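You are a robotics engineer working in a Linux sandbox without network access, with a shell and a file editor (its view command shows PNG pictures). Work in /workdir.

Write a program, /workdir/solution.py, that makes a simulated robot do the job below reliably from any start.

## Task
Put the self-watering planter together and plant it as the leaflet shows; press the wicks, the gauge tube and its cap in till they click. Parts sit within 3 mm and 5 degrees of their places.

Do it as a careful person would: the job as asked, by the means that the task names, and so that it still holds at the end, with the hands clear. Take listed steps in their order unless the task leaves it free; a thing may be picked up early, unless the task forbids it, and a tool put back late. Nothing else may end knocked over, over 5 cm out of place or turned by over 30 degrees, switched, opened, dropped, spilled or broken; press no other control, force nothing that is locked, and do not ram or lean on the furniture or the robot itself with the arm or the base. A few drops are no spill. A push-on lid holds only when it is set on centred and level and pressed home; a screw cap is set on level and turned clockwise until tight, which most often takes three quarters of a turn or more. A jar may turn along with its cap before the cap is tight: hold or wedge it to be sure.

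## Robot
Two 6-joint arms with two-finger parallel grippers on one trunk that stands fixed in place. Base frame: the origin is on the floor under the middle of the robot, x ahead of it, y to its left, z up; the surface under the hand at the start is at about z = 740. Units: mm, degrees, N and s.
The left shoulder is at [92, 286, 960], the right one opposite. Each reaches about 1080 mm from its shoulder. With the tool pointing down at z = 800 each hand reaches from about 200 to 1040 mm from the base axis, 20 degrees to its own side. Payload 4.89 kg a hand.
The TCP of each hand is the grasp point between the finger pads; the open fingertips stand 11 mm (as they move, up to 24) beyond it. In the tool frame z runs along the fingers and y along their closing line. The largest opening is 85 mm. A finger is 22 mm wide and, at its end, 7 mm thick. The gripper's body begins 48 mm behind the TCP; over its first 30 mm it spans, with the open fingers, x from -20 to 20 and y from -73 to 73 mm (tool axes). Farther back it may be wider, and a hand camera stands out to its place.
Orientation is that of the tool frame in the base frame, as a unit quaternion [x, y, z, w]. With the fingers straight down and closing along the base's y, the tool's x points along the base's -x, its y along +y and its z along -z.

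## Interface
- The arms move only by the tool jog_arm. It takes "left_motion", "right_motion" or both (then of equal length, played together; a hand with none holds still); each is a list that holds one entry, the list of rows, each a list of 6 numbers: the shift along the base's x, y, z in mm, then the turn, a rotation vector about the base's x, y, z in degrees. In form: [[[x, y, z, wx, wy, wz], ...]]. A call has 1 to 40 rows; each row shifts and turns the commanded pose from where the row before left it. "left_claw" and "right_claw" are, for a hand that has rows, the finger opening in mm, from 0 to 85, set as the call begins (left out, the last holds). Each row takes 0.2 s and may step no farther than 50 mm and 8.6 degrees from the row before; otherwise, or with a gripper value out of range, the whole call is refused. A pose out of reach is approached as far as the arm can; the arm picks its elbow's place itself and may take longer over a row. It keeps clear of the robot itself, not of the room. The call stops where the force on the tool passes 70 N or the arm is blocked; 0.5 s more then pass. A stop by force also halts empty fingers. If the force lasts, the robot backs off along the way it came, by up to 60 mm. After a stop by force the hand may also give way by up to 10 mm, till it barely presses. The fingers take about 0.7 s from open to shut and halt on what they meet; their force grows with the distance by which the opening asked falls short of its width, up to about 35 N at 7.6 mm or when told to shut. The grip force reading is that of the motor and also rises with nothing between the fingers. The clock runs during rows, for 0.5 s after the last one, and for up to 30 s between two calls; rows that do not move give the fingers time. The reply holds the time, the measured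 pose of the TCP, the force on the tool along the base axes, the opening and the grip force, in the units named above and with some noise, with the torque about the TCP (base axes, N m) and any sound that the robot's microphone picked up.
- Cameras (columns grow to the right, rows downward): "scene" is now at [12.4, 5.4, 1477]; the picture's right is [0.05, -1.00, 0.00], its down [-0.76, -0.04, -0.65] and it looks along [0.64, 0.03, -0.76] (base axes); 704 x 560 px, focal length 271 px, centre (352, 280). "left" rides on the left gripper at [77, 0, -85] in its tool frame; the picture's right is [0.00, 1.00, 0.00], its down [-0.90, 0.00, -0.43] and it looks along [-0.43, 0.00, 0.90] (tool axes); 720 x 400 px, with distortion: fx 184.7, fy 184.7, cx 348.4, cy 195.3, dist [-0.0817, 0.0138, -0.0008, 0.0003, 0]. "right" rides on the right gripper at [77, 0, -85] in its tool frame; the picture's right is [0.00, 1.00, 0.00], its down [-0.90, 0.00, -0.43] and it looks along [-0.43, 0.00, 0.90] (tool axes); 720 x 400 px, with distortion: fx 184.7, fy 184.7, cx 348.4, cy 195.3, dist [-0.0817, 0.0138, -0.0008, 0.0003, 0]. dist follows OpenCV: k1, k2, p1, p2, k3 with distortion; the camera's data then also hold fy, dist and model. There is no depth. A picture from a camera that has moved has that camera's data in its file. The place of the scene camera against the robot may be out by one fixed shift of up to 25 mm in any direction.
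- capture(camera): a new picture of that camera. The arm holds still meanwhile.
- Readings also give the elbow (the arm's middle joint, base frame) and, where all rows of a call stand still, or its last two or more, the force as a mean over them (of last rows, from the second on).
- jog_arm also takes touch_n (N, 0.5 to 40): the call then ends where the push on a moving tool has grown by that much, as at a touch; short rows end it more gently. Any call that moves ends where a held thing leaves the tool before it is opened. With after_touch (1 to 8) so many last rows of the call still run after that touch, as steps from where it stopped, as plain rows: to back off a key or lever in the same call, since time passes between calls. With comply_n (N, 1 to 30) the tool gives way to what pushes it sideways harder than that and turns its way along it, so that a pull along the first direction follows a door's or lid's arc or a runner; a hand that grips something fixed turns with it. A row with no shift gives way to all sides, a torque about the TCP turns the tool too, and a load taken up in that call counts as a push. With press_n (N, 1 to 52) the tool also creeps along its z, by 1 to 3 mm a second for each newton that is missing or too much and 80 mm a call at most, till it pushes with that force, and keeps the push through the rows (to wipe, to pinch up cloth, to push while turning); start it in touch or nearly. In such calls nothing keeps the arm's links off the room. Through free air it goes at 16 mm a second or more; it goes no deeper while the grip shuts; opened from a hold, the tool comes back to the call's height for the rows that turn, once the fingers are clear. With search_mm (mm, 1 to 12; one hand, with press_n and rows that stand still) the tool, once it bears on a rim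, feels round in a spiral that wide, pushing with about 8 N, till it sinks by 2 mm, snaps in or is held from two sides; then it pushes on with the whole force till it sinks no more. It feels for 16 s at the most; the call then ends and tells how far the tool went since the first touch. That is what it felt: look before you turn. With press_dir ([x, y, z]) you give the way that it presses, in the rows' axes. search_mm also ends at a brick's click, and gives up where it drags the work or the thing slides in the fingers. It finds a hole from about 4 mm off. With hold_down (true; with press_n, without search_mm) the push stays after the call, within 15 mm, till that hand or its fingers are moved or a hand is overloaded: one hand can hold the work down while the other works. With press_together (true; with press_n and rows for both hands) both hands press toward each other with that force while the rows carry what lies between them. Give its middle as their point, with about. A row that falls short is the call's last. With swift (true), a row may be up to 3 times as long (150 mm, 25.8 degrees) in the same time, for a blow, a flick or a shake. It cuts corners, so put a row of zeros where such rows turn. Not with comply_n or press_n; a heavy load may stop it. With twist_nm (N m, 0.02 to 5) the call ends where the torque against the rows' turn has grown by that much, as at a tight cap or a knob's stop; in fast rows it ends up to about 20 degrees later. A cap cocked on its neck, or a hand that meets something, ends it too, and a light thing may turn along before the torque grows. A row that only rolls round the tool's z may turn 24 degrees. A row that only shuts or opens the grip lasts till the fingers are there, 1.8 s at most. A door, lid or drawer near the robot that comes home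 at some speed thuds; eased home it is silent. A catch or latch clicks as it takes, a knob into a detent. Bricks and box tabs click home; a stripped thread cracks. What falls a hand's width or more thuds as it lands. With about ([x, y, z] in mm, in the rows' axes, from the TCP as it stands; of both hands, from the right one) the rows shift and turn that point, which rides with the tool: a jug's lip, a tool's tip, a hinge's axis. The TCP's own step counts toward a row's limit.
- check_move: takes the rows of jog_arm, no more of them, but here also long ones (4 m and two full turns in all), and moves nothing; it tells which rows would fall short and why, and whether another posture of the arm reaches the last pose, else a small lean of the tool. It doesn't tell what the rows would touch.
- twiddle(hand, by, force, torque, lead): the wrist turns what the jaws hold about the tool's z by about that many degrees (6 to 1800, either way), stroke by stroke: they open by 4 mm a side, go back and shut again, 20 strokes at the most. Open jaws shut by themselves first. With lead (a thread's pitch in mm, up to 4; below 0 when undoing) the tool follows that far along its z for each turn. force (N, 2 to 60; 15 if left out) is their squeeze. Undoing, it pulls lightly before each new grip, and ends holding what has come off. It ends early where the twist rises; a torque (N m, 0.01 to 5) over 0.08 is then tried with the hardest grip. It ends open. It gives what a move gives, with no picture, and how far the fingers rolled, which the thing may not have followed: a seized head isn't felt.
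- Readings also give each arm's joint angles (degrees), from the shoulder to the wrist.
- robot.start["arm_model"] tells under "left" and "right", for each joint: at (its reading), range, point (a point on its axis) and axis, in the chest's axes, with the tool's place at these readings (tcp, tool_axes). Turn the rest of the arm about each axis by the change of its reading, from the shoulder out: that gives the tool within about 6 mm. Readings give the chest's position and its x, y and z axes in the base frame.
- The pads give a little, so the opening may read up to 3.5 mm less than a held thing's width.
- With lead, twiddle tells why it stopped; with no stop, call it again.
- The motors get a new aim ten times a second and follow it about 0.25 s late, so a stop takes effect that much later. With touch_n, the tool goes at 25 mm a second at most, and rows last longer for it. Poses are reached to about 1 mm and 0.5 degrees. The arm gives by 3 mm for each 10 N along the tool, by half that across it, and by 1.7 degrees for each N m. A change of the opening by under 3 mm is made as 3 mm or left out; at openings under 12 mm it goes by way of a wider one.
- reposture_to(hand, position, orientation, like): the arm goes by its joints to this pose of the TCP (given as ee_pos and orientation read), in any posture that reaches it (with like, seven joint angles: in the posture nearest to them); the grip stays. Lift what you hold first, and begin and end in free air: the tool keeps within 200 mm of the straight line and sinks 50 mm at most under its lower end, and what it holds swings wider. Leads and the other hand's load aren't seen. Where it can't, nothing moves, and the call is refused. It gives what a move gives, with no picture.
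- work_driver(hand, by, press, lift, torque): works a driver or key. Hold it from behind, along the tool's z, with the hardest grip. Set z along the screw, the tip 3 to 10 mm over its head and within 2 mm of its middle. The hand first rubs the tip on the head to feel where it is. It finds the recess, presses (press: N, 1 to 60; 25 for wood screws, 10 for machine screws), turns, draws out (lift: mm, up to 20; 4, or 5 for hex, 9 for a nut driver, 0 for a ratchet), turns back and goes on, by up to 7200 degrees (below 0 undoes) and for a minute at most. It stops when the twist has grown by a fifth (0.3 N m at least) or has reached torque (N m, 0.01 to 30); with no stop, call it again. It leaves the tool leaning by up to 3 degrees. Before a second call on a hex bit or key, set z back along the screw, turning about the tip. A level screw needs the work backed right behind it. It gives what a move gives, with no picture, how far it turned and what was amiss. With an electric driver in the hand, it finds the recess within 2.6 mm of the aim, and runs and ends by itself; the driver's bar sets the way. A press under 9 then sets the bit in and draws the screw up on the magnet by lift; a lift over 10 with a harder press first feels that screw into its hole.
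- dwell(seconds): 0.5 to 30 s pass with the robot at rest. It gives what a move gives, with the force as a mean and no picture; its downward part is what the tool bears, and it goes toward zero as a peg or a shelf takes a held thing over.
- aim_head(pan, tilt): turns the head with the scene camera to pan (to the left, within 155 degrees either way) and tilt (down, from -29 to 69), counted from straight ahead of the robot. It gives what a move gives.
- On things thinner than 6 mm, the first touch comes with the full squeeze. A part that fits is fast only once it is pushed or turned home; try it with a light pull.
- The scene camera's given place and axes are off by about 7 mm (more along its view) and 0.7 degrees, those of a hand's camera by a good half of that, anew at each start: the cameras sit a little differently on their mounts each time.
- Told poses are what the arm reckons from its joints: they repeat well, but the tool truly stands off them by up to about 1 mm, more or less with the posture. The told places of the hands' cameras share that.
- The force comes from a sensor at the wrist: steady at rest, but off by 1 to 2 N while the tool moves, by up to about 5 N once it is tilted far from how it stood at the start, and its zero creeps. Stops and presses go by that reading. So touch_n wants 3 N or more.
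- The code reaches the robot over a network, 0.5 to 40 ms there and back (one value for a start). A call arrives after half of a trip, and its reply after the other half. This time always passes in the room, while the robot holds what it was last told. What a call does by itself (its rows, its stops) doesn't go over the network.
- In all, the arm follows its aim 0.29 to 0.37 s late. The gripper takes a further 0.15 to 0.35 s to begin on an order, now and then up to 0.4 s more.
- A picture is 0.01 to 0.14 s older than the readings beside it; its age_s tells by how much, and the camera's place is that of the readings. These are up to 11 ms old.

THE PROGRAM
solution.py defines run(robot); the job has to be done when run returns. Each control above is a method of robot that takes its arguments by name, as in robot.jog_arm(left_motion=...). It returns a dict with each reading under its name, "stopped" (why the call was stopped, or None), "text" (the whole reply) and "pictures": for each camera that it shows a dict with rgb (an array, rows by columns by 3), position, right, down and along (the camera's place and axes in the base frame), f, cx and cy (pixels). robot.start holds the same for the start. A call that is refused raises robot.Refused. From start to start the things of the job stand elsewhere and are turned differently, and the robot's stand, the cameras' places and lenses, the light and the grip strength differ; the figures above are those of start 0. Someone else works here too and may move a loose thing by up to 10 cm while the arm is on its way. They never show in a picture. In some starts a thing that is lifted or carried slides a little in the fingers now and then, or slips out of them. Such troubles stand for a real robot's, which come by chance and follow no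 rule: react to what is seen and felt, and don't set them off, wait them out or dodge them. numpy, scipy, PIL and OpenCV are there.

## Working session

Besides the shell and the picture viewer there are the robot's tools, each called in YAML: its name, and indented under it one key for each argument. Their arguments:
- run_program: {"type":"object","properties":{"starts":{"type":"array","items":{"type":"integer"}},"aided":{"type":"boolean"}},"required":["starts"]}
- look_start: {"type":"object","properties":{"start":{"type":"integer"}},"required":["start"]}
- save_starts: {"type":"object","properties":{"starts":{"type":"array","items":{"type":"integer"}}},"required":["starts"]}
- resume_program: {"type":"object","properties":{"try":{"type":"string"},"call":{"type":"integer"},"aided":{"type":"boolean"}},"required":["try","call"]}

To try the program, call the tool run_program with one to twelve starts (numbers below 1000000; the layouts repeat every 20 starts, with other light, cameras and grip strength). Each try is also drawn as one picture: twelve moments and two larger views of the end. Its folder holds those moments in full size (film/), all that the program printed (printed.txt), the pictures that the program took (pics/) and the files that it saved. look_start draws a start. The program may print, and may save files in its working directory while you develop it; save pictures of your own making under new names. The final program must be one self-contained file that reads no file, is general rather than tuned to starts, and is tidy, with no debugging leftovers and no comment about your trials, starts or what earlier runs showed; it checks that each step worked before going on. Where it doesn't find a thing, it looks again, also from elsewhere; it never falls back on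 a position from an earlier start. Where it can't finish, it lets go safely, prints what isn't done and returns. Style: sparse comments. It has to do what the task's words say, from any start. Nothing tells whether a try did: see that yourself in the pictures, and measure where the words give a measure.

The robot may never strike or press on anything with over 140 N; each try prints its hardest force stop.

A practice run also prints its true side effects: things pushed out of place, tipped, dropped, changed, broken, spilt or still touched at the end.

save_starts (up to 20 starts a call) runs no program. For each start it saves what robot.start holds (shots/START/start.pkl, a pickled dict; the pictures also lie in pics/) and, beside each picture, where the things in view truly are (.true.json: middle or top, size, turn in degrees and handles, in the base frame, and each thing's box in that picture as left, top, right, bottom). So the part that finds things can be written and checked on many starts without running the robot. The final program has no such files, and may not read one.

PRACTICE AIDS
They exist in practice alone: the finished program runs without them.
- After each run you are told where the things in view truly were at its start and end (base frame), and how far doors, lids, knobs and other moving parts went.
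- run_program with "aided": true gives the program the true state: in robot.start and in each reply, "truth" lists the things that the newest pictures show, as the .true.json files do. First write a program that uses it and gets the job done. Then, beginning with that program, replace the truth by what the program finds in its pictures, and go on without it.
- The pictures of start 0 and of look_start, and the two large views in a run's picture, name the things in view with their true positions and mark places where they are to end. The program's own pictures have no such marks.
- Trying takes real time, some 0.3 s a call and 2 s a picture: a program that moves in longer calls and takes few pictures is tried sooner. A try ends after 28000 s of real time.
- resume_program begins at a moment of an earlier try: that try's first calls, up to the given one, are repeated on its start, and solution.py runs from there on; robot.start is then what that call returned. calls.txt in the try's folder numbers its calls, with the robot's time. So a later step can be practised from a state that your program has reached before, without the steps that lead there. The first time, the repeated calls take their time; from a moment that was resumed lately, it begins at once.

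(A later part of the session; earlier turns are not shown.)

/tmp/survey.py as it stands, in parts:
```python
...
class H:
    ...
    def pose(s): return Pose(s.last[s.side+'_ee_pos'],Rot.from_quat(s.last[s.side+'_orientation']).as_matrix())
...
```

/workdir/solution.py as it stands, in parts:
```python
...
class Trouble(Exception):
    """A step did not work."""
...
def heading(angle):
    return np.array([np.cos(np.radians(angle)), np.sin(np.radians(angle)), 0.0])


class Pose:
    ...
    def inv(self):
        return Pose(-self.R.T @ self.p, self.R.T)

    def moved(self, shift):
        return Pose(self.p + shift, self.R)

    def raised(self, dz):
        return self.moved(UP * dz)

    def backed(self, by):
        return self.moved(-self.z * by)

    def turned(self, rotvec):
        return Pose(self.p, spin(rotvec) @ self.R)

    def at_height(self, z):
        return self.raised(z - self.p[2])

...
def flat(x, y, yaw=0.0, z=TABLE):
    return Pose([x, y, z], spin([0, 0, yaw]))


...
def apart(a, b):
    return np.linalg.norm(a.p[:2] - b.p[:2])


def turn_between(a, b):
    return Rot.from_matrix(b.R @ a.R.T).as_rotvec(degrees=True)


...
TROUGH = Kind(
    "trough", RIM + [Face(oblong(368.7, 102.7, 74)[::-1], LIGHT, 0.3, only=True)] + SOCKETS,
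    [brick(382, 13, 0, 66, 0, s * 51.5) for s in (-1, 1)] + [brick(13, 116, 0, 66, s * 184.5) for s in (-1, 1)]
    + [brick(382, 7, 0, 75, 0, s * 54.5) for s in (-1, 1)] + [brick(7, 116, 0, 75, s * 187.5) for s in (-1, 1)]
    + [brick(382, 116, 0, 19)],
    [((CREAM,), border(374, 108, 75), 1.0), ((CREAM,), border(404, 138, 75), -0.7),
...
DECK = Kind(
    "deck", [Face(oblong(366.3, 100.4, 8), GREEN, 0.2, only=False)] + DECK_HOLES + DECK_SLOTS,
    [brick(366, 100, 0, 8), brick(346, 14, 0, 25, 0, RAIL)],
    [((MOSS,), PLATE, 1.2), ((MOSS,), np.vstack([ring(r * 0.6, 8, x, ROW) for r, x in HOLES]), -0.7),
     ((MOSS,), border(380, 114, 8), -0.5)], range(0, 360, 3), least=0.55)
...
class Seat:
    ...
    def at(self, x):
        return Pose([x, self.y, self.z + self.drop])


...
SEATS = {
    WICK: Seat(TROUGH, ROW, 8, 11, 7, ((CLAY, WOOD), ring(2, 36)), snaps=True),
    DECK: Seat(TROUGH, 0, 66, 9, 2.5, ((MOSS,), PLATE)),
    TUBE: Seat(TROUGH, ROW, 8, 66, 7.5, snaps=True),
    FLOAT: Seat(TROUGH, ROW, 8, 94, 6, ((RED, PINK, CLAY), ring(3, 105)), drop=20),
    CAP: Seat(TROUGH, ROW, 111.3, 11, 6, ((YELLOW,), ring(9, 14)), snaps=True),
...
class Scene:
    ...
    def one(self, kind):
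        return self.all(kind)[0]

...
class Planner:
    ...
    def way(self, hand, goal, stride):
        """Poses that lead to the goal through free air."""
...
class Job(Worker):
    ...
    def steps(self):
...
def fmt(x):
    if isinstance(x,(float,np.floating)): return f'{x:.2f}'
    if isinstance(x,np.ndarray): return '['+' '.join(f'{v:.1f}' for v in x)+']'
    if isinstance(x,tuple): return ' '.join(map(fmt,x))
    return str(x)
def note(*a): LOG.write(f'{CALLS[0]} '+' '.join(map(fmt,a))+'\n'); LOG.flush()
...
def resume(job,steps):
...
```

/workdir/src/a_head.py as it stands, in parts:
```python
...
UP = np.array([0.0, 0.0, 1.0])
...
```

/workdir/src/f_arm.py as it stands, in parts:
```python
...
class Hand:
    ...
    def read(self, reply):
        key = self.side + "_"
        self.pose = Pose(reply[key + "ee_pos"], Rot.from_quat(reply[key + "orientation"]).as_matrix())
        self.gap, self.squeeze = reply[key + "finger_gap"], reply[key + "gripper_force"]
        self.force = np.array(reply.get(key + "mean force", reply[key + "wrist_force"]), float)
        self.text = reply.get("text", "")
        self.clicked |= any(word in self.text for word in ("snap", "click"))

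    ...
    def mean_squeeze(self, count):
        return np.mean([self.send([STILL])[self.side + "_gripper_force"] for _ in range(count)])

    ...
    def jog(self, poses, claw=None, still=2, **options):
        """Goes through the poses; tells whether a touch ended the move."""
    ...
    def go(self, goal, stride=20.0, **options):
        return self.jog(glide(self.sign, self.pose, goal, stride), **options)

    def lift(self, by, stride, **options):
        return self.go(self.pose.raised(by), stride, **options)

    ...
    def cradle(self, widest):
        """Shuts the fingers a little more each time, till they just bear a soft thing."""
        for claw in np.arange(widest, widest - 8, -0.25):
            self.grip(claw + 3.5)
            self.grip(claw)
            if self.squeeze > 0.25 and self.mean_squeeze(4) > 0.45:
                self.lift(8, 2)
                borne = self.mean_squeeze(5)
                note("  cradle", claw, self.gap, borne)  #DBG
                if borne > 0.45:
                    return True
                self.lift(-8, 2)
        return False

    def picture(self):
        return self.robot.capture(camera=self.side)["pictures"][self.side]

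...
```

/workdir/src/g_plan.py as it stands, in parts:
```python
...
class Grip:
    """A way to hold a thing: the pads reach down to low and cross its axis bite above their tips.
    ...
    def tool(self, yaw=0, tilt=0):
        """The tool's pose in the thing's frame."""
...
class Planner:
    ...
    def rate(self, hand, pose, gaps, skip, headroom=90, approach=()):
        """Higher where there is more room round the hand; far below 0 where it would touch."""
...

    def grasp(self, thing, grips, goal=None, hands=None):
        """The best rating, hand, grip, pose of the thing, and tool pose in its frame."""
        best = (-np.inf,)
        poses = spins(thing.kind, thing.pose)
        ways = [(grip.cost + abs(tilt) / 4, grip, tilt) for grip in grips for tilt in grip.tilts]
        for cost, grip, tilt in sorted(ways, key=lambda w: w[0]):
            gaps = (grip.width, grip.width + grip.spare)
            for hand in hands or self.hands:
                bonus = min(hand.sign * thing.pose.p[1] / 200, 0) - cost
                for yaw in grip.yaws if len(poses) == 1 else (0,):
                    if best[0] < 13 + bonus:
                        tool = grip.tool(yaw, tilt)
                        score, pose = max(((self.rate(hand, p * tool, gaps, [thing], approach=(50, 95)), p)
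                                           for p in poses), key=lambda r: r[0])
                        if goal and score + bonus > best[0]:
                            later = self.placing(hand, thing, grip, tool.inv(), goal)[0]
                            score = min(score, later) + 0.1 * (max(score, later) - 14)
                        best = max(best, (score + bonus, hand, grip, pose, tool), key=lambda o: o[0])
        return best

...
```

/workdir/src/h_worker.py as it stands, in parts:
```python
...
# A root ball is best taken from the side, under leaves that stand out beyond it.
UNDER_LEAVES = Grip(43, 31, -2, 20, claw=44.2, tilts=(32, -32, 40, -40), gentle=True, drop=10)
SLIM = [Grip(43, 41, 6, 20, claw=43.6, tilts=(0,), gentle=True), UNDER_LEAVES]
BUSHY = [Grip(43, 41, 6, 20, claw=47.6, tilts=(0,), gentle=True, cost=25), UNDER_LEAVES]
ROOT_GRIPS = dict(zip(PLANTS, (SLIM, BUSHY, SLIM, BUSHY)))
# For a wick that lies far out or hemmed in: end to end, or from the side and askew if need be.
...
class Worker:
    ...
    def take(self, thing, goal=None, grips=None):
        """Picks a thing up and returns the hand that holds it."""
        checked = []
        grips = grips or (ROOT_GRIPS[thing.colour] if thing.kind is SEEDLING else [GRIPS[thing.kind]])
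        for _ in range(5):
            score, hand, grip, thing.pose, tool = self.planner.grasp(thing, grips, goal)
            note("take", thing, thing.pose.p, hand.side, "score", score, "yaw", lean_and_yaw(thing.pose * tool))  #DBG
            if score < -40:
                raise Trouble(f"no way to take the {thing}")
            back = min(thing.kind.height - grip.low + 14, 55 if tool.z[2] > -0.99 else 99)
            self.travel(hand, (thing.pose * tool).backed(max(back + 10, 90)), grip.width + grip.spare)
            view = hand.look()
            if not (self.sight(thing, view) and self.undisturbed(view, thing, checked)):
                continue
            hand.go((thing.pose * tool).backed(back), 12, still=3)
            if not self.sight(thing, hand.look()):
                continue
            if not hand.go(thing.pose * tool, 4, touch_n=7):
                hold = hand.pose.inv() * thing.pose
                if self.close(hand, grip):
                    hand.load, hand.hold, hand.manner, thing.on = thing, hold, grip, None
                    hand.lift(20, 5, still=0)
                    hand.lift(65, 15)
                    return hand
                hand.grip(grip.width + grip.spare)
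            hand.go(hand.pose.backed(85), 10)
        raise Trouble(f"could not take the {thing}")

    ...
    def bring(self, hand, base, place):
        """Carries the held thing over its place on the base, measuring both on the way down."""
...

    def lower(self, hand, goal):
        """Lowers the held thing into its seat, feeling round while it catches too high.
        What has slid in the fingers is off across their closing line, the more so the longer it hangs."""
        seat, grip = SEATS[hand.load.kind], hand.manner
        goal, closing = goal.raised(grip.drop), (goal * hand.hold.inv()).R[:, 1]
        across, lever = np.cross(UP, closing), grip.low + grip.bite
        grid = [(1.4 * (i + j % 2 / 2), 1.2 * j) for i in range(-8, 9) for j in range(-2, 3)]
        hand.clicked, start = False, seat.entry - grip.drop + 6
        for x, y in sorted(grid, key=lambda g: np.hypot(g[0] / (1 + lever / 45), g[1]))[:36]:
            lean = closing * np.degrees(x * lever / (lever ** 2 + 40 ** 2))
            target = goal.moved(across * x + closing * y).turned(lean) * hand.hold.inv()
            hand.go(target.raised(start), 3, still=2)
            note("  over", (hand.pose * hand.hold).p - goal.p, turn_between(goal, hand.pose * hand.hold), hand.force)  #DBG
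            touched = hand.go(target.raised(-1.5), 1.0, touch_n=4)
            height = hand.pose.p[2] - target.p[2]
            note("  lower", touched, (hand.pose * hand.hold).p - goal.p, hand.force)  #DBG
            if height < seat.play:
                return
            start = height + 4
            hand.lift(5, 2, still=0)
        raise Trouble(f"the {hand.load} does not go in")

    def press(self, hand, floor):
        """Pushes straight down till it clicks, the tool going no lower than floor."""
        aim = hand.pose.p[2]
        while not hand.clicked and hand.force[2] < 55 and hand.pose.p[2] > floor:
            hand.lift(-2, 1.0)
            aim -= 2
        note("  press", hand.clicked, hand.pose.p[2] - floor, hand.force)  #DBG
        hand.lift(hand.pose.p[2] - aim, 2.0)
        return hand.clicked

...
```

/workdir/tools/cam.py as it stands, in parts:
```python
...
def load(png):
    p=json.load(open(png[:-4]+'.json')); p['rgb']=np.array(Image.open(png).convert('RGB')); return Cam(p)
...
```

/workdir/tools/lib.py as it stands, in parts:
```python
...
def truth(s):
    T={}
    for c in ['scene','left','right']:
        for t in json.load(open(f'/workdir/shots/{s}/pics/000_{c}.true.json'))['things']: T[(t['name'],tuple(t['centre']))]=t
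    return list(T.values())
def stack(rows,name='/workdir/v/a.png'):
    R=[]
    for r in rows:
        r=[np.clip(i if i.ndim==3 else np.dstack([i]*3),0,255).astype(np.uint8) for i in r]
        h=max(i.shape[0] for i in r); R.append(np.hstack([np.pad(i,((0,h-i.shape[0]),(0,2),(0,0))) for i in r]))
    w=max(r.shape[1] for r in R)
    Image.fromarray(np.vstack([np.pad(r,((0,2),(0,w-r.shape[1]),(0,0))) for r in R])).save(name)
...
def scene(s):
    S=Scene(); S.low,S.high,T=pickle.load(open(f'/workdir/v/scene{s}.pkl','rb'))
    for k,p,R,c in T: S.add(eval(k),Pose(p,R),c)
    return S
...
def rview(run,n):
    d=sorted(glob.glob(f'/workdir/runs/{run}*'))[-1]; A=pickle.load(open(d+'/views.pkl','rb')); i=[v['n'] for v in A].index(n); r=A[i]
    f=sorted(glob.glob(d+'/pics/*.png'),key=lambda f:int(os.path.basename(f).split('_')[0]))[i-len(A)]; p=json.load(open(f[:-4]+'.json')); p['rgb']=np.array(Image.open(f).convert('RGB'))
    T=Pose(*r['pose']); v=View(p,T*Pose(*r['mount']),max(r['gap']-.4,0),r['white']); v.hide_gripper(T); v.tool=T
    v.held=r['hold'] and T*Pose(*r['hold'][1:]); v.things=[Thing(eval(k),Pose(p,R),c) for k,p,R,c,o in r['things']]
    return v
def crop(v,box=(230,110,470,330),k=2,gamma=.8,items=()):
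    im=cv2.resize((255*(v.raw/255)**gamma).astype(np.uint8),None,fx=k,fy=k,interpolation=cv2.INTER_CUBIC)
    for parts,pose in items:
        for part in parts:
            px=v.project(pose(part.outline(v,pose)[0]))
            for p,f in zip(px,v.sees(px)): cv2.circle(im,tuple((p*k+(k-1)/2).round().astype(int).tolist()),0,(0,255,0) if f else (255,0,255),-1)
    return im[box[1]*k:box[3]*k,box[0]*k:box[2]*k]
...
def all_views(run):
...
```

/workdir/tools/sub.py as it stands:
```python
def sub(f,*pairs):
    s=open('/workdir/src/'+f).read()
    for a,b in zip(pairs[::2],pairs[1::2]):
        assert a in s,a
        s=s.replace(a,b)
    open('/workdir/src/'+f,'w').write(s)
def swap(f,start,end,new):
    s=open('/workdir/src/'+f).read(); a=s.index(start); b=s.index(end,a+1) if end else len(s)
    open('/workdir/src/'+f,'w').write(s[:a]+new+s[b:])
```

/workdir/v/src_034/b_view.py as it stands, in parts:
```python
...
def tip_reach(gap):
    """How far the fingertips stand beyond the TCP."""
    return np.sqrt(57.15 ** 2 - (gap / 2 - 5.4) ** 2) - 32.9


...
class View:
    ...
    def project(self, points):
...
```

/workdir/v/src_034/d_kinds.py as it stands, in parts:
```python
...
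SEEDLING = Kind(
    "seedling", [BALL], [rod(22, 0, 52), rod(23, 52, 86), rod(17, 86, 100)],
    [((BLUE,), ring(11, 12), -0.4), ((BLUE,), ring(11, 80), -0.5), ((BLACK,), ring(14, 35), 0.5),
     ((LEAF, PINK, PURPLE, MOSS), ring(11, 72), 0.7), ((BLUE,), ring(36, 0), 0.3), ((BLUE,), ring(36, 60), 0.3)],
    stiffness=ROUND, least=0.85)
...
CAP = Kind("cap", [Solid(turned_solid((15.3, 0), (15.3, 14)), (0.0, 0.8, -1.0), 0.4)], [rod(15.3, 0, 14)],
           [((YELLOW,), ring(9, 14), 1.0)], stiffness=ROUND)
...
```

```bash
cd /workdir && awk '$1>=208 && $1<=230' runs/035_start11/log.txt | grep -v ' ~ [lr] ' | cut -c1-150; awk '$1>=332 && $1<=350' runs/035_start11/log.txt | grep -v ' ~ [lr] ' | cut -c1-150
```

```text
208 ~ view 208
208 ~ badge 1.00
208 == deck
208 take deck [737.4 19.4 740.0] left score 13.73 yaw [-0.0 -0.0 0.0] -0.06
211 ~ view 211
211   see deck q 0.63 by [-0.2 0.1 0.0] 0.03
213 ~ view 213
213   see deck q 0.60 by [0.0 0.3 0.0] -0.03
215   gap 20.00 force [0.5 0.8 0.9]
217 bring deck score 13.75 [-0.1 0.1 0.0] 0.12
219 ~ T held deck [-0.2 -1.1 -0.2] tilt 0 yaw -0.05
219 ~ view 219
219   held deck q 0.65 [0.6 -0.1 0.4] [0.1 -0.1 0.2] gap 20.00
219   see trough q 0.86 by [-0.6 0.4 0.0] -0.02
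221 ~ T held deck [0.4 0.3 -0.0] tilt 0 yaw -0.27
221 ~ view 221
221   held deck q 0.56 [-0.1 0.1 0.1] [0.1 0.0 0.0] gap 20.00
221   see trough q 0.92 by [-0.4 -0.1 0.0] 0.04
223 ~ T held deck [0.2 0.1 -0.4] tilt 0 yaw 0.30
223 ~ view 223
223   held deck q 0.54 [0.0 0.0 -0.0] [0.0 0.0 0.0] gap 20.00
223   see trough q 0.76 by [0.1 0.3 0.0] -0.07
225   over [0.1 -0.8 15.2] [-0.3 -0.1 0.4] [0.5 0.9 -1.9]
226    ! stopped in row 9 (left hand): the force on the tool changed by as much as was asked; the commanded pose now lies on the row's line, as far al
226   lower True [0.3 -0.7 9.4] [0.6 1.1 -1.4]
228   over [1.7 1.0 13.2] [0.4 -0.2 -0.2] [0.2 0.8 -2.4]
229    ! stopped in row 8 (left hand): the force on the tool changed by as much as was asked; the commanded pose now lies on the row's line, as far al
229   lower True [2.1 -0.3 9.4] [0.5 0.9 -0.9]
332 TROUBLE the deck does not go in
333 bring deck score 13.75 [-0.0 0.2 0.0] -0.15
335 ~ T held deck [0.3 0.5 -0.5] tilt 0 yaw 0.19
335 ~ view 335
335   held deck q 0.60 [0.0 -0.2 0.4] [0.1 0.0 -0.1] gap 20.00
335   see trough q 0.89 by [0.6 -0.1 0.0] -0.14
337 ~ T held deck [0.7 -0.1 -1.2] tilt 0 yaw 0.28
337 ~ view 337
337   held deck q 0.54 [-0.2 0.1 -0.2] [0.1 -0.1 -0.0] gap 20.00
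337   see trough q 0.97 by [-0.3 0.2 0.0] 0.06
339 ~ T held deck [0.3 0.0 -0.8] tilt 0 yaw 0.28
339 ~ view 339
339   held deck q 0.52 [-0.1 0.1 -0.1] [0.1 0.0 -0.0] gap 20.00
339   see trough q 0.75 by [0.1 -0.1 0.0] -0.03
341   over [-0.8 0.3 15.0] [0.1 0.2 -0.1] [0.7 1.1 -2.4]
342    ! stopped in row 18 (left hand): the force on the tool changed by as much as was asked; the commanded pose now lies on the row's line, as far a
342   lower True [-0.3 0.3 0.9] [1.1 0.6 -2.3]
346 ~ view 346
346 ~ badge 0.99
346 == tube
346 take gauge tube [728.7 414.6 745.0] left score 13.94 yaw [0.0 -0.0 0.0] 15.00
348 ~ view 348
348   see parts rack q 0.92 by [0.4 -0.2 0.0] -0.01
350 ~ view 350
350   see parts rack q 0.83 by [-0.0 -0.1 0.0] -0.09
```

```bash
cd /workdir && ls runs/035_start16/pics | sed -n '1,8p' | tr '\n' ' '; sed -n 80,140p tools/lib.py
```

```text
000_left.json 000_left.png 000_right.json 000_right.png 000_scene.json 000_scene.png 003_left.json 003_left.png     A=np.vstack(A)
    for lo,hi in zip(bins,bins[1:]):
        m=(A[:,0]>=lo)&(A[:,0]<hi); s=f'z {lo}..{hi}:'
        for a,b in ((-1,-.6),(-.6,-.25),(-.25,.25),(.25,.6),(.6,1)):
            k=m&(A[:,2]>=a)&(A[:,2]<b); s+=f' {np.median(A[k,1]):6.2f}({k.sum():4d})' if k.sum()>3 else ' '*13
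        print(s)
def close(ns,run='004_start9'):
    X=pickle.load(open('/workdir/v/gripX.pkl','rb')); S=survey(9); V=[]
    for n in ns:
        f=glob.glob(f'/workdir/runs/{run}/pics/{n:03d}_*.png')[0]; h='left' if 'left' in f else 'right'
        p=json.load(open(f[:-4]+'.json')); p['rgb']=np.array(Image.open(f).convert('RGB'))
        T=tool_of(p,None,1); T=Pose(T.p-T.R@([-.3,.45,1.7] if h=='left' else [-.2,.8,-.4]),T.R)
        v=View(p,T*mount(X[18+(h=='right')]),85,table_colour([q for k,q,_ in S if k==h])); v.hide_gripper(T); V.append(v)
    return V
def scene(s):
    S=Scene(); S.low,S.high,T=pickle.load(open(f'/workdir/v/scene{s}.pkl','rb'))
    for k,p,R,c in T: S.add(eval(k),Pose(p,R),c)
    return S
def note(*a): pass
class FakeRobot:
    start=pickle.load(open('/workdir/shots/0/start.pkl','rb'))
def job(s):
    J=Job(FakeRobot); S=scene(s); J.scene.things=S.things; J.scene.low,J.scene.high=S.low,S.high
    for h in J.hands: h.pose=h.home
    return J
def rview(run,n):
    d=sorted(glob.glob(f'/workdir/runs/{run}*'))[-1]; A=pickle.load(open(d+'/views.pkl','rb')); i=[v['n'] for v in A].index(n); r=A[i]
    f=sorted(glob.glob(d+'/pics/*.png'),key=lambda f:int(os.path.basename(f).split('_')[0]))[i-len(A)]; p=json.load(open(f[:-4]+'.json')); p['rgb']=np.array(Image.open(f).convert('RGB'))
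    T=Pose(*r['pose']); v=View(p,T*Pose(*r['mount']),max(r['gap']-.4,0),r['white']); v.hide_gripper(T); v.tool=T
    v.held=r['hold'] and T*Pose(*r['hold'][1:]); v.things=[Thing(eval(k),Pose(p,R),c) for k,p,R,c,o in r['things']]
    return v
def crop(v,box=(230,110,470,330),k=2,gamma=.8,items=()):
    im=cv2.resize((255*(v.raw/255)**gamma).astype(np.uint8),None,fx=k,fy=k,interpolation=cv2.INTER_CUBIC)
    for parts,pose in items:
        for part in parts:
            px=v.project(pose(part.outline(v,pose)[0]))
            for p,f in zip(px,v.sees(px)): cv2.circle(im,tuple((p*k+(k-1)/2).round().astype(int).tolist()),0,(0,255,0) if f else (255,0,255),-1)
    return im[box[1]*k:box[3]*k,box[0]*k:box[2]*k]
def load_state(run,name):
    st=pickle.load(open(glob.glob(f'/workdir/runs/{run}*/state_{name}.pkl')[0],'rb')); J=Job(FakeRobot); S=J.scene; S.low,S.high=st['low'],st['high']
    for k,p,R,c,o in st['things']: S.add(eval(k),Pose(p,R),c)
    for t,q in zip(S.things,st['things']): t.on=None if q[4] is None else S.things[q[4]]
    for h,(mp,mR,w,p,R,c) in zip(J.hands,st['hands']): h.mount,h.white,h.pose,h.claw=Pose(mp,mR),w,Pose(p,R),c
    return J
def all_views(run):
    d=sorted(glob.glob(f'/workdir/runs/{run}*'))[-1]; A=pickle.load(open(d+'/views.pkl','rb')); F=sorted(glob.glob(d+'/pics/*.png'),key=lambda f:int(os.path.basename(f).split('_')[0]))[-len(A):]
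    for r,f in zip(A,F):
        if not r['things']: continue
        p=json.load(open(f[:-4]+'.json')); p['rgb']=np.array(Image.open(f).convert('RGB'))
        T=Pose(*r['pose']); v=View(p,T*Pose(*r['mount']),max(r['gap']-.4,0),r['white']); v.hide_gripper(T); v.tool=T; v.n=r['n']; v.truth=r.get('truth')
        v.held=r['hold'] and T*Pose(*r['hold'][1:]); v.name=r['hold'] and r['hold'][0]; v.things=[Thing(eval(k),Pose(p,R),c) for k,p,R,c,o in r['things']]
        for t,q in zip(v.things,r['things']): t.on=None if q[4] is None else v.things[q[4]]
        yield v
```

```bash
cd /workdir && python - <<'E'
exec(open('tools/lib.py').read())
a=[v for v in all_views('035_start16') if v.n in (265,283,297)]
print([v.n for v in a])
w1=rview('035_start11',762); w2=rview('035_start17',569); w3=rview('035_start17',538); w4=rview('035_start11',729)
stack([[crop(v,(160,40,560,330),1) for v in a[:3]],[crop(w,(240,130,460,340),1) for w in (w4,w1,w3,w2)]])
E
```

```text
[297]
```

View /workdir/v/a.png

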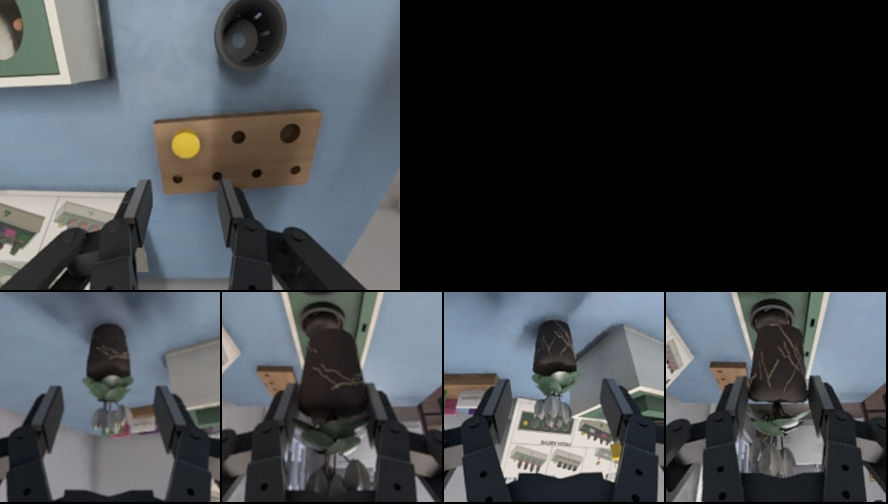

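```bash
cd /workdir && python - <<'E'
exec(open('tools/lib.py').read())
a=[rview('035_start16',n) for n in (299,305,307)]
cap=lambda v:[t for t in v.things if t.kind is CAP][0]
print(a[0].tool.p, [ (q['name'],q['centre'],q['size']) for v in all_views('035_start16') if v.n in(299,307) for q in (v.truth['things'] if isinstance(v.truth,dict) else v.truth) if 'cap' in q['name'] or 'rack' in q['name']])
stack([[crop(v,(270,140,440,320),2,items=[(CAP.edges,cap(v).pose)]) for v in a[:3]]])
E
tail -3 runs/035_start16/calls.txt | cut -c1-200; sed -n 300,302p runs/035_start16/calls.txt | cut -c1-300
```

```text
[821.  296.4 810.9] []
459 909.1 s jog_arm
460 911.8 s jog_arm
461 914.6 s jog_arm
300 605.4 s jog_arm
301 607.8 s jog_arm
302 610.3 s jog_arm
```

View /workdir/v/a.png

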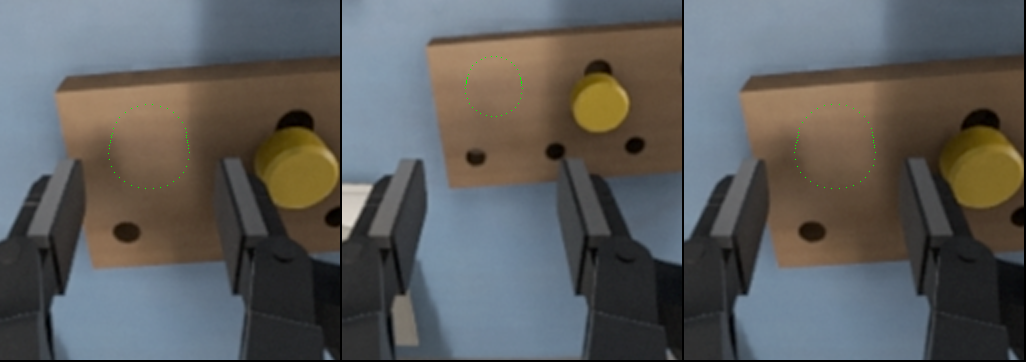

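```bash
cd /workdir && python - <<'E'
exec(open('tools/lib.py').read())
for g,t in ((Grip(43,31,-2,20),32),(Grip(43,31,-2,20),-32),(Grip(43,31,-2,20),45),(Grip(43,30,-8,20),45),(Grip(43,30,-10,20),48)):
    T=g.tool(0,t); tip=tip_reach(43); print(t,T.z,T([[x,0,z] for z in(tip,tip-38) for x in(-11,11)])[:,[0,2]].round(1).tolist())
V=[rview('035_start17',538),rview('035_start11',729)]+[v for v in all_views('035_start17') if 418<v.n<424][1:2]+[v for v in all_views('035_start15') if 511<v.n<518][1:2]
R=[]
for v,c in zip(V,('white','white','pink','pink')):
    t=[t for t in v.things if t.kind is SEEDLING and t.colour==c][0]
    k=4; im=cv2.resize((255*(v.raw/255)**.7).astype(np.uint8),None,fx=k,fy=k,interpolation=cv2.INTER_CUBIC); y=v.tool.R[:,1]
    for z in (40,52,60,70,80):
        for s in (-1,1):
            p=v.project(t.pose.p+UP*z+y*s*21.4); cv2.circle(im,tuple((p*k+1.5).round().astype(int).tolist()),2,(255,0,0),-1)
    c=(v.project(t.pose.p+UP*55)*k).astype(int); R.append(im[c[1]-210:c[1]+210,c[0]-125:c[0]+125])
stack([R])
E
awk '$1>=225 && $1<=332' runs/035_start11/log.txt | grep -e ' over' | sed -E 's/ +over//; s/\] \[[^]]*\]$/]/' | head -24 | paste - - - | cut -c1-150;  grep -h "held .*seedling q" runs/035*/log.txt | awk '{printf "%s%s ", substr($3,1,2), $6}'
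```

```text
32 [ 0.53  0.   -0.85] [[3.7, 42.7], [-14.9, 31.0], [-16.4, 74.9], [-35.0, 63.2]]
-32 [-0.53  0.   -0.85] [[14.9, 31.0], [-3.7, 42.7], [35.0, 63.2], [16.4, 74.9]]
45 [ 0.71  0.   -0.71] [[2.1, 46.6], [-13.4, 31.0], [-24.7, 73.4], [-40.3, 57.9]]
45 [ 0.71  0.   -0.71] [[-2.1, 45.6], [-17.7, 30.0], [-29.0, 72.4], [-44.5, 56.9]]
48 [ 0.74  0.   -0.67] [[-4.1, 46.3], [-18.8, 30.0], [-32.3, 71.8], [-47.0, 55.4]]
225 [0.1 -0.8 15.2] [-0.3 -0.1 0.4]	228 [1.7 1.0 13.2] [0.4 -0.2 -0.2]	231 [-0.9 0.6 13.2] [0.0 0.3 -0.2]
234 [1.1 -1.6 13.7] [0.0 -0.1 0.4]	237 [0.9 0.7 13.3] [0.2 -0.2 -0.2]	240 [-1.3 -1.2 12.7] [0.0 0.2 -0.2]
243 [-0.9 1.0 12.9] [0.2 -0.1 -0.2]	246 [1.6 -1.0 13.1] [0.0 0.0 -0.2]	249 [2.4 1.1 13.3] [0.0 -0.1 -0.3]
252 [-2.1 -1.7 13.0] [0.2 -0.2 0.3]	255 [-2.6 0.7 13.4] [0.0 0.6 -0.3]	258 [-0.1 -2.2 12.7] [-0.1 -0.1 -0.1]
261 [-0.6 0.9 8.3] [-0.1 0.2 0.0]	264 [1.0 1.2 7.4] [0.4 -0.5 0.0]	267 [-3.1 -0.6 9.8] [0.0 0.4 0.0]
270 [0.5 -2.2 12.4] [-0.1 -0.5 0.0]	273 [1.0 2.9 13.3] [0.1 -0.1 0.0]	276 [-0.1 -1.0 10.4] [0.0 0.2 0.0]
279 [-2.6 0.0 13.5] [-0.7 0.5 -0.1]	282 [3.4 -0.9 12.4] [0.1 -0.6 0.1]	285 [2.9 0.6 13.2] [-0.5 -0.5 0.0]
288 [-3.2 -1.1 13.2] [0.1 0.8 0.0]	291 [-4.2 1.0 14.4] [0.0 0.6 -0.1]	294 [3.2 -2.1 13.3] [-0.1 -0.5 -0.1]
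gr0.60 gr0.30 pi0.00 pi0.00 pu0.00 pu0.00 wh0.00 wh0.00 gr0.87 gr0.32 pi0.89 pi0.78 pu0.59 pu0.19 wh0.00 wh0.00 gr0.72 gr0.27 pi0.00 pi0.00 pu0.00 pu0.00 wh0.00 wh0.00 gr0.89 gr0.79 pi0.91 pi0.84 pu0.63 pu0.40 wh0.00 wh0.00 gr0.89 gr0.87 pi0.93 pi0.83 pu0.75 pu0.40 wh0.06 wh0.24 
```

View /workdir/v/a.png

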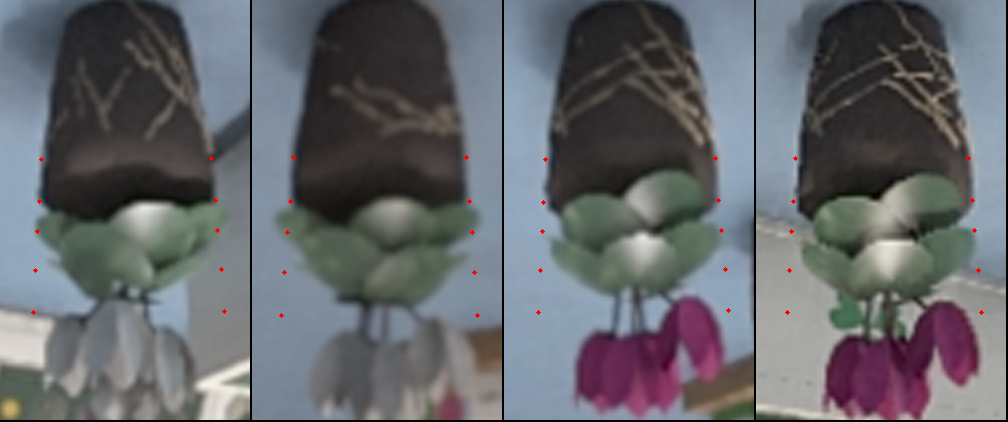

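```bash
cd /workdir && cat > /tmp/e.py <<'E'
exec(open('/workdir/tools/sub.py').read())
swap('h_worker.py','UNDER_LEAVES = ','ROOT_GRIPS','''UNDER_LEAVES = [Grip(43, low, -2, 20, claw=43.8, tilts=(tilt,), cost=cost, gentle=True, drop=41 - low)
                for tilt, low, cost in ((45, 29, 0), (34, 30, 8), (-45, 29, 8), (-34, 30, 14))]
SLIM = [Grip(43, 41, 6, 20, claw=43.8, tilts=(0,), gentle=True)] + UNDER_LEAVES
BUSHY = [Grip(47, 41, 6, 16, claw=47.6, tilts=(0,), cost=32, gentle=True)] + UNDER_LEAVES
''')
sub('f_arm.py','''            if self.squeeze > 0.25 and self.mean_squeeze(4) > 0.45:
''','''            if self.squeeze > 0.25 and self.mean_squeeze(4) > 0.45:
                if self.gap > widest - 0.2:
                    note("  too wide", claw, self.gap)  #DBG
                    break
''','''        """Shuts the fingers a little more each time, till they just bear a soft thing."""''',
'''        """Shuts the fingers a little more each time, till they just bear a soft thing narrower than widest."""''')
sub('g_plan.py',"goal=None, hands=None):","goal=None, hands=None, tried=()):",
'''        """The best rating, hand, grip, pose of the thing, and tool pose in its frame."""''',
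'''        """The best rating, hand, grip, pose of the thing, and tool pose in its frame.
        Closing lines that were tried in vain count for less."""''',
'''                        score, pose = max(((self.rate(hand, p * tool, gaps, [thing], approach=(50, 95)), p)
                                           for p in poses), key=lambda r: r[0])''',
'''                        score, pose = max(((self.rate(hand, p * tool, gaps, [thing], approach=(50, 95))
                                            - sum(6 for line in tried if abs(line @ (p * tool).R[:, 1]) > 0.93), p)
                                           for p in poses), key=lambda r: r[0])''')
sub('h_worker.py',"        checked = []\n        grips = grips","        checked, tried = [], []\n        grips = grips",
"self.planner.grasp(thing, grips, goal)","self.planner.grasp(thing, grips, goal, tried=tried)",
"            hand.go(hand.pose.backed(85), 10)\n","            tried.append(hand.pose.R[:, 1])\n            hand.go(hand.pose.backed(85), 10)\n",
'''            if height < seat.play:
                return
''','''            if height < seat.play or hand.load.kind is DECK and self.rock_in(hand, target, seat.play):
                return
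''','''    def press(self''','''    def rock_in(self, hand, target, play):
        """Moves a wide part round under a light push, till it has dropped in all along."""
        for radius, twist in ((1.0, 0.3), (1.6, -0.5), (2.2, 0.5), (2.8, -0.7)):
            middle = target.at_height(hand.pose.p[2])
            hand.jog([middle.moved(heading(a) * radius).turned(UP * twist * heading(2 * a)[1])
                      for a in range(0, 450, 30)] + [middle], press_n=5)
            note("  rock", radius, hand.pose.p - target.p, hand.force)  #DBG
            if hand.pose.p[2] - target.p[2] < play:
                return True
        return False

    def press(self''')
E
python /tmp/e.py; cat > /tmp/probe.py <<'E'
def run(robot):
    job=Job(robot); steps=resume(job,job.steps())
    deck=job.scene.one(DECK); base=job.scene.one(TROUGH); seat=SEATS[DECK]
    hand=job.take(deck,base.pose*seat.at(0))
    for dx,dy,da in ((0,0,0),(1.8,0,0),(0,1.8,0),(0,-1.8,.4),(0,0,.7),(-1.5,1.5,-.7),(0,0,-1.0),(2.5,2.5,0)):
        goal=job.bring(hand,base,seat.at(0)); target=goal*flat(dx,dy,da,0)*hand.hold.inv()
        hand.go(target.raised(15),3); hand.go(target.raised(-1.5),1.0,touch_n=4); h=hand.pose.p[2]-target.p[2]
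        n=CALLS[0]; ok=h<2.5 or job.rock_in(hand,target,2.5)
        T=hand.picture()['truth']; T=T['things'] if isinstance(T,dict) else T
        print(dx,dy,da,'h %.1f'%h,ok,CALLS[0]-n-1,fmt(hand.pose.p-target.p),fmt(hand.force),[(q['centre'],q['tilt']) for q in T if 'deck' in q['name'] or 'trough' in q['name']])
        hand.lift(25,3); hand.lift(60,10)
E
python tools/build.py from=035_start11/deck && cat /tmp/probe.py >> solution.py
```

```text
call 208
```

resume_program:
  try: "035_start11"
  call: 208
  aided: true

```text
start 11: the program crashed; ended at 613 s after 118 calls; force stops 1, the hardest at 103 N; side effects: sw deck is still touched; picture: runs/036_start11/film.png
truly, at the start (base frame, mm): stoneware trough middle [595.0, 20.0, 777.0], turned -90.0 degrees; planter deck middle [737.0, 20.0, 752.0], turned -90.0 degrees; gauge float middle [727.0, 355.0, 799.0], turned 178.0 degrees; mesh basket middle [483.0, 143.0, 762.0], turned -157.0 degrees; green shamrock seedling middle [458.0, -301.0, 790.0], turned -170.0 degrees; green plant label middle [749.0, -365.0, 769.0], turned -90.0 degrees; mesh basket middle [477.0, 303.0, 762.0], turned -74.0 degrees; pink cyclamen seedling middle [579.0, -255.0, 792.0], turned -52.0 degrees; pink plant label middle [793.0, -366.0, 769.0], turned -90.0 degrees; mesh basket middle [903.0, 315.0, 762.0], turned -107.0 degrees; purple shamrock seedling middle [607.0, -347.0, 790.0], turned -86.0 degrees; purple plant label middle [793.0, -286.0, 769.0], turned -90.0 degrees; mesh basket middle [576.0, 374.0, 762.0], turned 178.0 degrees; white cyclamen seedling middle [472.0, -213.0, 792.0], turned 85.0 degrees; white plant label middle [749.0, -285.0, 769.0], turned -90.0 degrees; clay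 wick middle [779.0, 428.0, 764.0], turned 178.0 degrees
truly, at the end (base frame, mm): stoneware trough middle [592.0, 21.0, 777.0], turned -89.0 degrees; planter deck middle [596.0, 16.0, 828.0], turned -90.0 degrees; gauge float middle [727.0, 355.0, 799.0], turned 178.0 degrees; mesh basket middle [483.0, 143.0, 762.0], turned -157.0 degrees; green shamrock seedling middle [458.0, -301.0, 790.0], turned -170.0 degrees; green plant label middle [749.0, -365.0, 769.0], turned -90.0 degrees; mesh basket middle [477.0, 303.0, 762.0], turned -74.0 degrees; pink cyclamen seedling middle [579.0, -255.0, 792.0], turned -52.0 degrees; pink plant label middle [793.0, -366.0, 769.0], turned -90.0 degrees; mesh basket middle [903.0, 315.0, 762.0], turned -107.0 degrees; purple shamrock seedling middle [607.0, -347.0, 790.0], turned -86.0 degrees; purple plant label middle [793.0, -286.0, 769.0], turned -90.0 degrees; mesh basket middle [576.0, 374.0, 762.0], turned 178.0 degrees; white cyclamen seedling middle [472.0, -213.0, 792.0], turned 85.0 degrees; white plant label middle [749.0, -285.0, 769.0], turned -90.0 degrees; gauge tube middle [729.0, 415.0, 802.0], turned 178.0 degrees
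0 0 0 h 0.4 True 0 [-0.2 -0.1 0.4] [0.4 1.2 -1.6] [([595.0, 20.0, 777.0], 0), ([595.0, 19.0, 819.0], 0)]
1.8 0 0 h 4.2 True 3 [0.1 1.0 0.5] [1.1 3.4 2.8] [([595.0, 20.0, 777.0], 0), ([595.0, 19.0, 818.0], 0)]
0 1.8 0 h 9.5 True 2 [-0.6 -0.2 1.2] [-2.0 1.6 1.1] [([595.0, 20.0, 777.0], 0), ([596.0, 20.0, 819.0], 1)]
0 -1.8 0.4 h 10.9 True 2 [0.6 -0.4 0.8] [3.7 1.0 -1.4] [([595.0, 20.0, 777.0], 0), ([594.0, 19.0, 819.0], 1)]
0 0 0.7 h 8.5 True 1 [0.6 -0.2 0.3] [0.2 1.0 1.5] [([595.0, 20.0, 777.0], 0), ([595.0, 19.0, 819.0], 0)]
-1.5 1.5 -0.7 h 9.7 True 2 [-0.6 -0.4 0.0] [0.1 0.3 2.3] [([595.0, 20.0, 777.0], 0), ([596.0, 21.0, 819.0], 0)]
0 0 -1.0 h 9.6 False 4 [0.8 0.2 9.5] [2.4 0.1 2.6] [([595.0, 20.0, 777.0], 0), ([596.0, 20.0, 828.0], 0)]
Traceback (most recent call last):
  File "solution.py", line 1579, in run
    n=CALLS[0]; ok=h<2.5 or job.rock_in(hand,target,2.5)
                            ~~~~~~~~~~~^^^^^^^^^^^^^^^^^
  File "solution.py", line 1343, in rock_in
    hand.jog([middle.moved(heading(a) * radius).turned(UP * twist * heading(2 * a)[1])
    ~~~~~~~~^^^^^^^^^^^^^^^^^^^^^^^^^^^^^^^^^^^^^^^^^^^^^^^^^^^^^^^^^^^^^^^^^^^^^^^^^^
  File "solution.py", line 910, in jog
    raise Trouble(f"the {self.side} hand stopped: {reply['stopped'] or 'out of reach'}")
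<run_path>.Trouble: the left hand stopped: stopped in row 13 (left hand): the force on the tool passed its limit at 103 N (the readings are from after the stop); the commanded pose is now the measured one
```

```bash
cd /workdir && tail -12 runs/036_start11/log.txt | cut -c1-170; grep rock runs/036_start11/log.txt | cut -c1-70 | paste - -
```

```text
321 ~ T held deck [-0.2 -0.1 -0.6] tilt 0 yaw -0.16
321 ~ view 321
321   held deck q 0.54 [-0.1 -0.0 0.1] [-0.0 0.0 0.0] gap 20.00
321   see trough q 0.79 by [0.3 0.1 0.0] 0.10
322 ~ l [607.8 47.0 847.7] err [0.4 0.4 -0.4] [-0.1 0.1 0.2] F [1.0 0.8 -2.5] gap 20.00 33.80 t 602.00
323 ~ l [610.0 43.9 845.6] err [0.1 -0.2 0.5] [0.2 -0.1 -0.3] F [0.8 1.4 -2.8] gap 20.00 33.90 t 603.40
324    ! stopped in row 9 (left hand): the force on the tool changed by as much as was asked; the commanded pose now lies on the row's line, as far along as the tool got
324 ~ l [609.5 44.1 840.0] err [-0.4 -0.0 11.4] [-0.0 -0.0 -0.4] F [0.5 1.1 -1.9] gap 20.00 33.60 t 605.70
325 ~ l [609.8 44.2 839.7] err [-0.1 0.1 -0.3] [-0.0 -0.0 0.3] F [1.0 1.2 2.3] gap 20.00 33.80 t 609.90
325   rock 1.00 [-0.1 0.1 9.6] [1.0 1.2 2.3]
326    ! stopped in row 13 (left hand): the force on the tool passed its limit at 103 N (the readings are from after the stop); the commanded pose is now the measured one
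326 ~ l [608.7 43.0 838.4] err [-1.2 -1.1 -1.3] [-0.3 0.2 0.1] F [1.0 1.7 4.0] gap 20.00 34.10 t 613.00
239   rock 1.00 [0.0 0.5 4.1] [0.3 1.3 1.8]	240   rock 1.60 [-0.1 -0.5 4.1] [0.8 1.4 2.7]
241   rock 2.20 [0.1 1.0 0.5] [1.1 3.4 2.8]	254   rock 1.00 [0.1 -0.1 8.8] [1.6 0.9 2.7]
255   rock 1.60 [-0.6 -0.2 1.2] [-2.0 1.6 1.1]	268   rock 1.00 [-0.0 0.2 9.4] [0.7 0.1 2.9]
269   rock 1.60 [0.6 -0.4 0.8] [3.7 1.0 -1.4]	282   rock 1.00 [0.6 -0.2 0.3] [0.2 1.0 1.5]
295   rock 1.00 [0.6 -0.4 8.6] [1.5 0.3 2.3]	296   rock 1.60 [-0.6 -0.4 0.0] [0.1 0.3 2.3]
309   rock 1.00 [0.1 0.3 9.4] [1.2 1.1 2.4]	310   rock 1.60 [0.5 -0.0 9.4] [2.5 0.3 2.6]
311   rock 2.20 [-0.9 -0.3 9.7] [1.5 1.7 2.6]	312   rock 2.80 [0.8 0.2 9.5] [2.4 0.1 2.6]
325   rock 1.00 [-0.1 0.1 9.6] [1.0 1.2 2.3]	
```

```bash
cd /workdir && cat > /tmp/e.py <<'E'
exec(open('/workdir/tools/sub.py').read())
swap('h_worker.py','    def lower(self','    def press(self','''    def lower(self, hand, goal):
        """Lowers the held thing into its seat, feeling round while it catches too high.
        What has slid in the fingers is off across their closing line, the more so the longer it hangs."""
        kind, grip = hand.load.kind, hand.manner
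        seat, lever = SEATS[kind], grip.low + grip.bite
        goal, closing = goal.raised(grip.drop), (goal * hand.hold.inv()).R[:, 1]
        grid = [(1.4 * (i + j % 2 / 2), 1.2 * j, turn) for i in range(-8, 9) for j in range(-2, 3)
                for turn in ((0, 0.3, -0.3) if kind is DECK else (0,))]
        hand.clicked, start = False, seat.entry - grip.drop + 6
        for x, y, turn in sorted(grid, key=lambda g: np.hypot(g[0] / (1 + lever / 45), g[1]) + 3 * abs(g[2]))[:30]:
            lean = closing * np.degrees(x * lever / (lever ** 2 + 40 ** 2))
            target = goal.moved(np.cross(UP, closing) * x + closing * y).turned(lean + UP * turn) * hand.hold.inv()
            hand.settle(target.raised(start), 0.12 if kind is DECK else 0.6)
            note("  over", (hand.pose * hand.hold).p - goal.p, turn_between(goal, hand.pose * hand.hold), hand.force)  #DBG
            touched = hand.lift(target.p[2] - 1.5 - hand.pose.p[2], 1.0, touch_n=4)
            height = hand.pose.p[2] - target.p[2]
            note("  lower", touched, (hand.pose * hand.hold).p - goal.p, turn_between(goal, hand.pose * hand.hold)[2], hand.force)  #DBG
            if height < seat.play:
                return
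            start = start if kind is DECK else height + 4
            hand.lift(start - height + 1, 2, still=0)
        raise Trouble(f"the {hand.load} does not go in")

''')
sub('h_worker.py',"            touched = hand.lift(target.p[2] - 1.5 - hand.pose.p[2], 1.0, touch_n=4)\n","            hand.lift(target.p[2] - 1.5 - hand.pose.p[2], 1.0, touch_n=4)\n",'note("  lower", touched,','note("  lower",')
sub('f_arm.py','''    def lift(self''','''    def settle(self, goal, angle):
        """Goes to a pose nearby and trims away what the play in the joints leaves of the way."""
        self.go(goal, 3)
        for _ in range(6):
            turn = turn_between(self.pose, goal)
            note("~ trim", self.pose.p - goal.p, turn[2])  #DBG
            if apart(self.pose, goal) < 0.5 and abs(turn[2]) < angle:
                break
            self.jog([self.pose.moved(0.6 * (goal.p - self.pose.p)).turned(0.6 * turn)])

    def lift(self''')
E
python /tmp/e.py; cat > /tmp/probe.py <<'E'
def run(robot):
    job=Job(robot); steps=resume(job,job.steps())
    deck=job.scene.one(DECK); base=job.scene.one(TROUGH); seat=SEATS[DECK]
    hand=job.take(deck,base.pose*seat.at(0))
    for dx,dy,da in [(0,0,0)]*7+[(1.5,0,0),(0,1.5,0),(0,0,.5)]:
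        goal=job.bring(hand,base,seat.at(0)); note('== try')
        with suppress(Trouble): job.lower(hand,goal*flat(dx,dy,da,0))
        hand.lift(25,3); hand.lift(60,10)
E
python tools/build.py from=035_start11/deck && cat /tmp/probe.py >> solution.py
```

```text
call 208
```

resume_program:
  try: "035_start11"
  call: 208
  aided: true

```text
start 11: the program ran to its end; ended at 774 s after 244 calls; force stops 0; side effects: sw deck is still touched; picture: runs/037_start11/film.png
truly, at the start (base frame, mm): stoneware trough middle [595.0, 20.0, 777.0], turned -90.0 degrees; planter deck middle [737.0, 20.0, 752.0], turned -90.0 degrees; gauge float middle [727.0, 355.0, 799.0], turned 178.0 degrees; mesh basket middle [483.0, 143.0, 762.0], turned -157.0 degrees; green shamrock seedling middle [458.0, -301.0, 790.0], turned -170.0 degrees; green plant label middle [749.0, -365.0, 769.0], turned -90.0 degrees; mesh basket middle [477.0, 303.0, 762.0], turned -74.0 degrees; pink cyclamen seedling middle [579.0, -255.0, 792.0], turned -52.0 degrees; pink plant label middle [793.0, -366.0, 769.0], turned -90.0 degrees; mesh basket middle [903.0, 315.0, 762.0], turned -107.0 degrees; purple shamrock seedling middle [607.0, -347.0, 790.0], turned -86.0 degrees; purple plant label middle [793.0, -286.0, 769.0], turned -90.0 degrees; mesh basket middle [576.0, 374.0, 762.0], turned 178.0 degrees; white cyclamen seedling middle [472.0, -213.0, 792.0], turned 85.0 degrees; white plant label middle [749.0, -285.0, 769.0], turned -90.0 degrees; clay wick middle [779.0, 428.0, 764.0], turned 178.0 degrees
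truly, at the end (base frame, mm): stoneware trough middle [595.0, 20.0, 777.0], turned -90.0 degrees; planter deck middle [595.0, 19.0, 904.0], turned -89.0 degrees; gauge float middle [727.0, 355.0, 799.0], turned 178.0 degrees; mesh basket middle [483.0, 143.0, 762.0], turned -157.0 degrees; green shamrock seedling middle [458.0, -301.0, 790.0], turned -170.0 degrees; green plant label middle [749.0, -365.0, 769.0], turned -90.0 degrees; mesh basket middle [477.0, 303.0, 762.0], turned -74.0 degrees; pink cyclamen seedling middle [579.0, -255.0, 792.0], turned -52.0 degrees; pink plant label middle [793.0, -366.0, 769.0], turned -90.0 degrees; mesh basket middle [903.0, 315.0, 762.0], turned -107.0 degrees; purple shamrock seedling middle [607.0, -347.0, 790.0], turned -86.0 degrees; purple plant label middle [793.0, -286.0, 769.0], turned -90.0 degrees; mesh basket middle [576.0, 374.0, 762.0], turned 178.0 degrees; white cyclamen seedling middle [472.0, -213.0, 792.0], turned 85.0 degrees; white plant label middle [749.0, -285.0, 769.0], turned -90.0 degrees; clay wick middle [607.0, 158.0, 767.0], turned 13.0 degrees
```

```bash
cd /workdir && grep -E "== try|trim|lower" runs/037_start11/log.txt | python -c "
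import sys,re
o=''
for l in sys.stdin:
    if '==' in l: o+='\n'
    elif 'trim' in l: w=re.findall(r'-?\d+\.\d+',l); o+='(%.1f %s)'%((float(w[0])**2+float(w[1])**2)**.5,w[3])
    else: w=re.findall(r'-?\d+\.\d+',l); o+=' L[%s %s %s %s] '%tuple(w[:4])
print('\n'.join(x[:330] for x in o.split('\n')))"
```

```text
(0.1 -0.42)(0.3 0.15)(0.3 0.15)(0.3 0.15)(0.7 -0.42)(0.3 0.04) L[0.4 -0.5 0.4 -0.04] 
(0.2 0.24)(0.2 0.24)(0.3 -0.22)(0.3 -0.22)(0.3 -0.22)(0.9 0.24) L[-0.2 0.3 0.5 -0.24] 
(0.7 -0.30)(0.4 -0.41)(0.6 0.16)(0.5 0.16)(0.6 0.16)(0.9 -0.18) L[-0.1 -0.2 9.4 0.41] (0.2 0.12) L[0.0 -0.0 0.6 0.30] 
(0.7 0.15)(0.6 0.15)(0.6 0.15)(0.5 0.15)(0.1 -0.31)(1.2 0.15) L[0.4 0.1 0.6 -0.15] 
(0.3 -0.28)(0.8 0.18)(0.1 -0.28)(0.0 0.29)(0.2 -0.28)(1.0 0.29) L[0.5 -0.6 0.6 -0.29] 
(0.5 -0.15)(0.5 -0.15)(0.8 -0.27)(0.6 0.31)(0.4 -0.26)(0.4 -0.26) L[0.1 -0.1 0.7 -0.31] 
(0.3 -0.23)(0.8 0.35)(0.3 -0.22)(0.4 -0.22)(0.4 0.35)(0.2 0.35) L[0.2 0.2 0.8 0.23] 
(0.1 -0.29)(0.2 0.29)(0.7 -0.29)(0.4 -0.29)(0.4 -0.29)(0.8 0.29) L[-0.1 0.1 9.7 -0.40] (0.5 0.01)(0.5 0.01)(0.4 0.01) L[-0.1 -0.5 5.0 0.17] (0.4 -0.47)(0.4 -0.01) L[-0.0 0.2 9.5 -0.29] (0.9 0.40)(0.4 -0.17)(0.3 -0.17)(0.4 -0.17)(1.2 -0.17)(0.4 0.29) L[1.9 0.2 9.4 -0.29] (0.1 -0.29)(0.1 -0.29)(0.1 -0.29)(0.8 0.29)(0.4 0.29)(0.4 -
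(0.7 -0.02)(0.6 -0.01)(0.4 -0.02) L[0.3 -0.4 9.6 0.02] (0.3 0.29)(0.2 -0.17)(0.1 0.29)(0.1 -0.17)(0.0 -0.17)(0.0 -0.17) L[0.5 -0.0 9.5 0.02] (0.4 0.03) L[0.1 0.1 9.1 -0.44] (0.2 -0.01) L[0.9 0.0 9.5 0.01] (0.6 -0.02)(0.6 -0.02)(0.6 0.44)(0.8 -0.13)(0.2 -0.13)(0.9 -0.02) L[-1.1 -0.1 0.3 0.02] 
(0.5 -0.00)(0.1 -0.00) L[0.2 -0.4 9.8 0.00] (0.1 -0.27)(0.2 0.41)(0.7 -0.27)(0.4 -0.27)(0.5 0.30)(0.4 -0.27) L[0.0 0.4 0.7 -0.00] 
```

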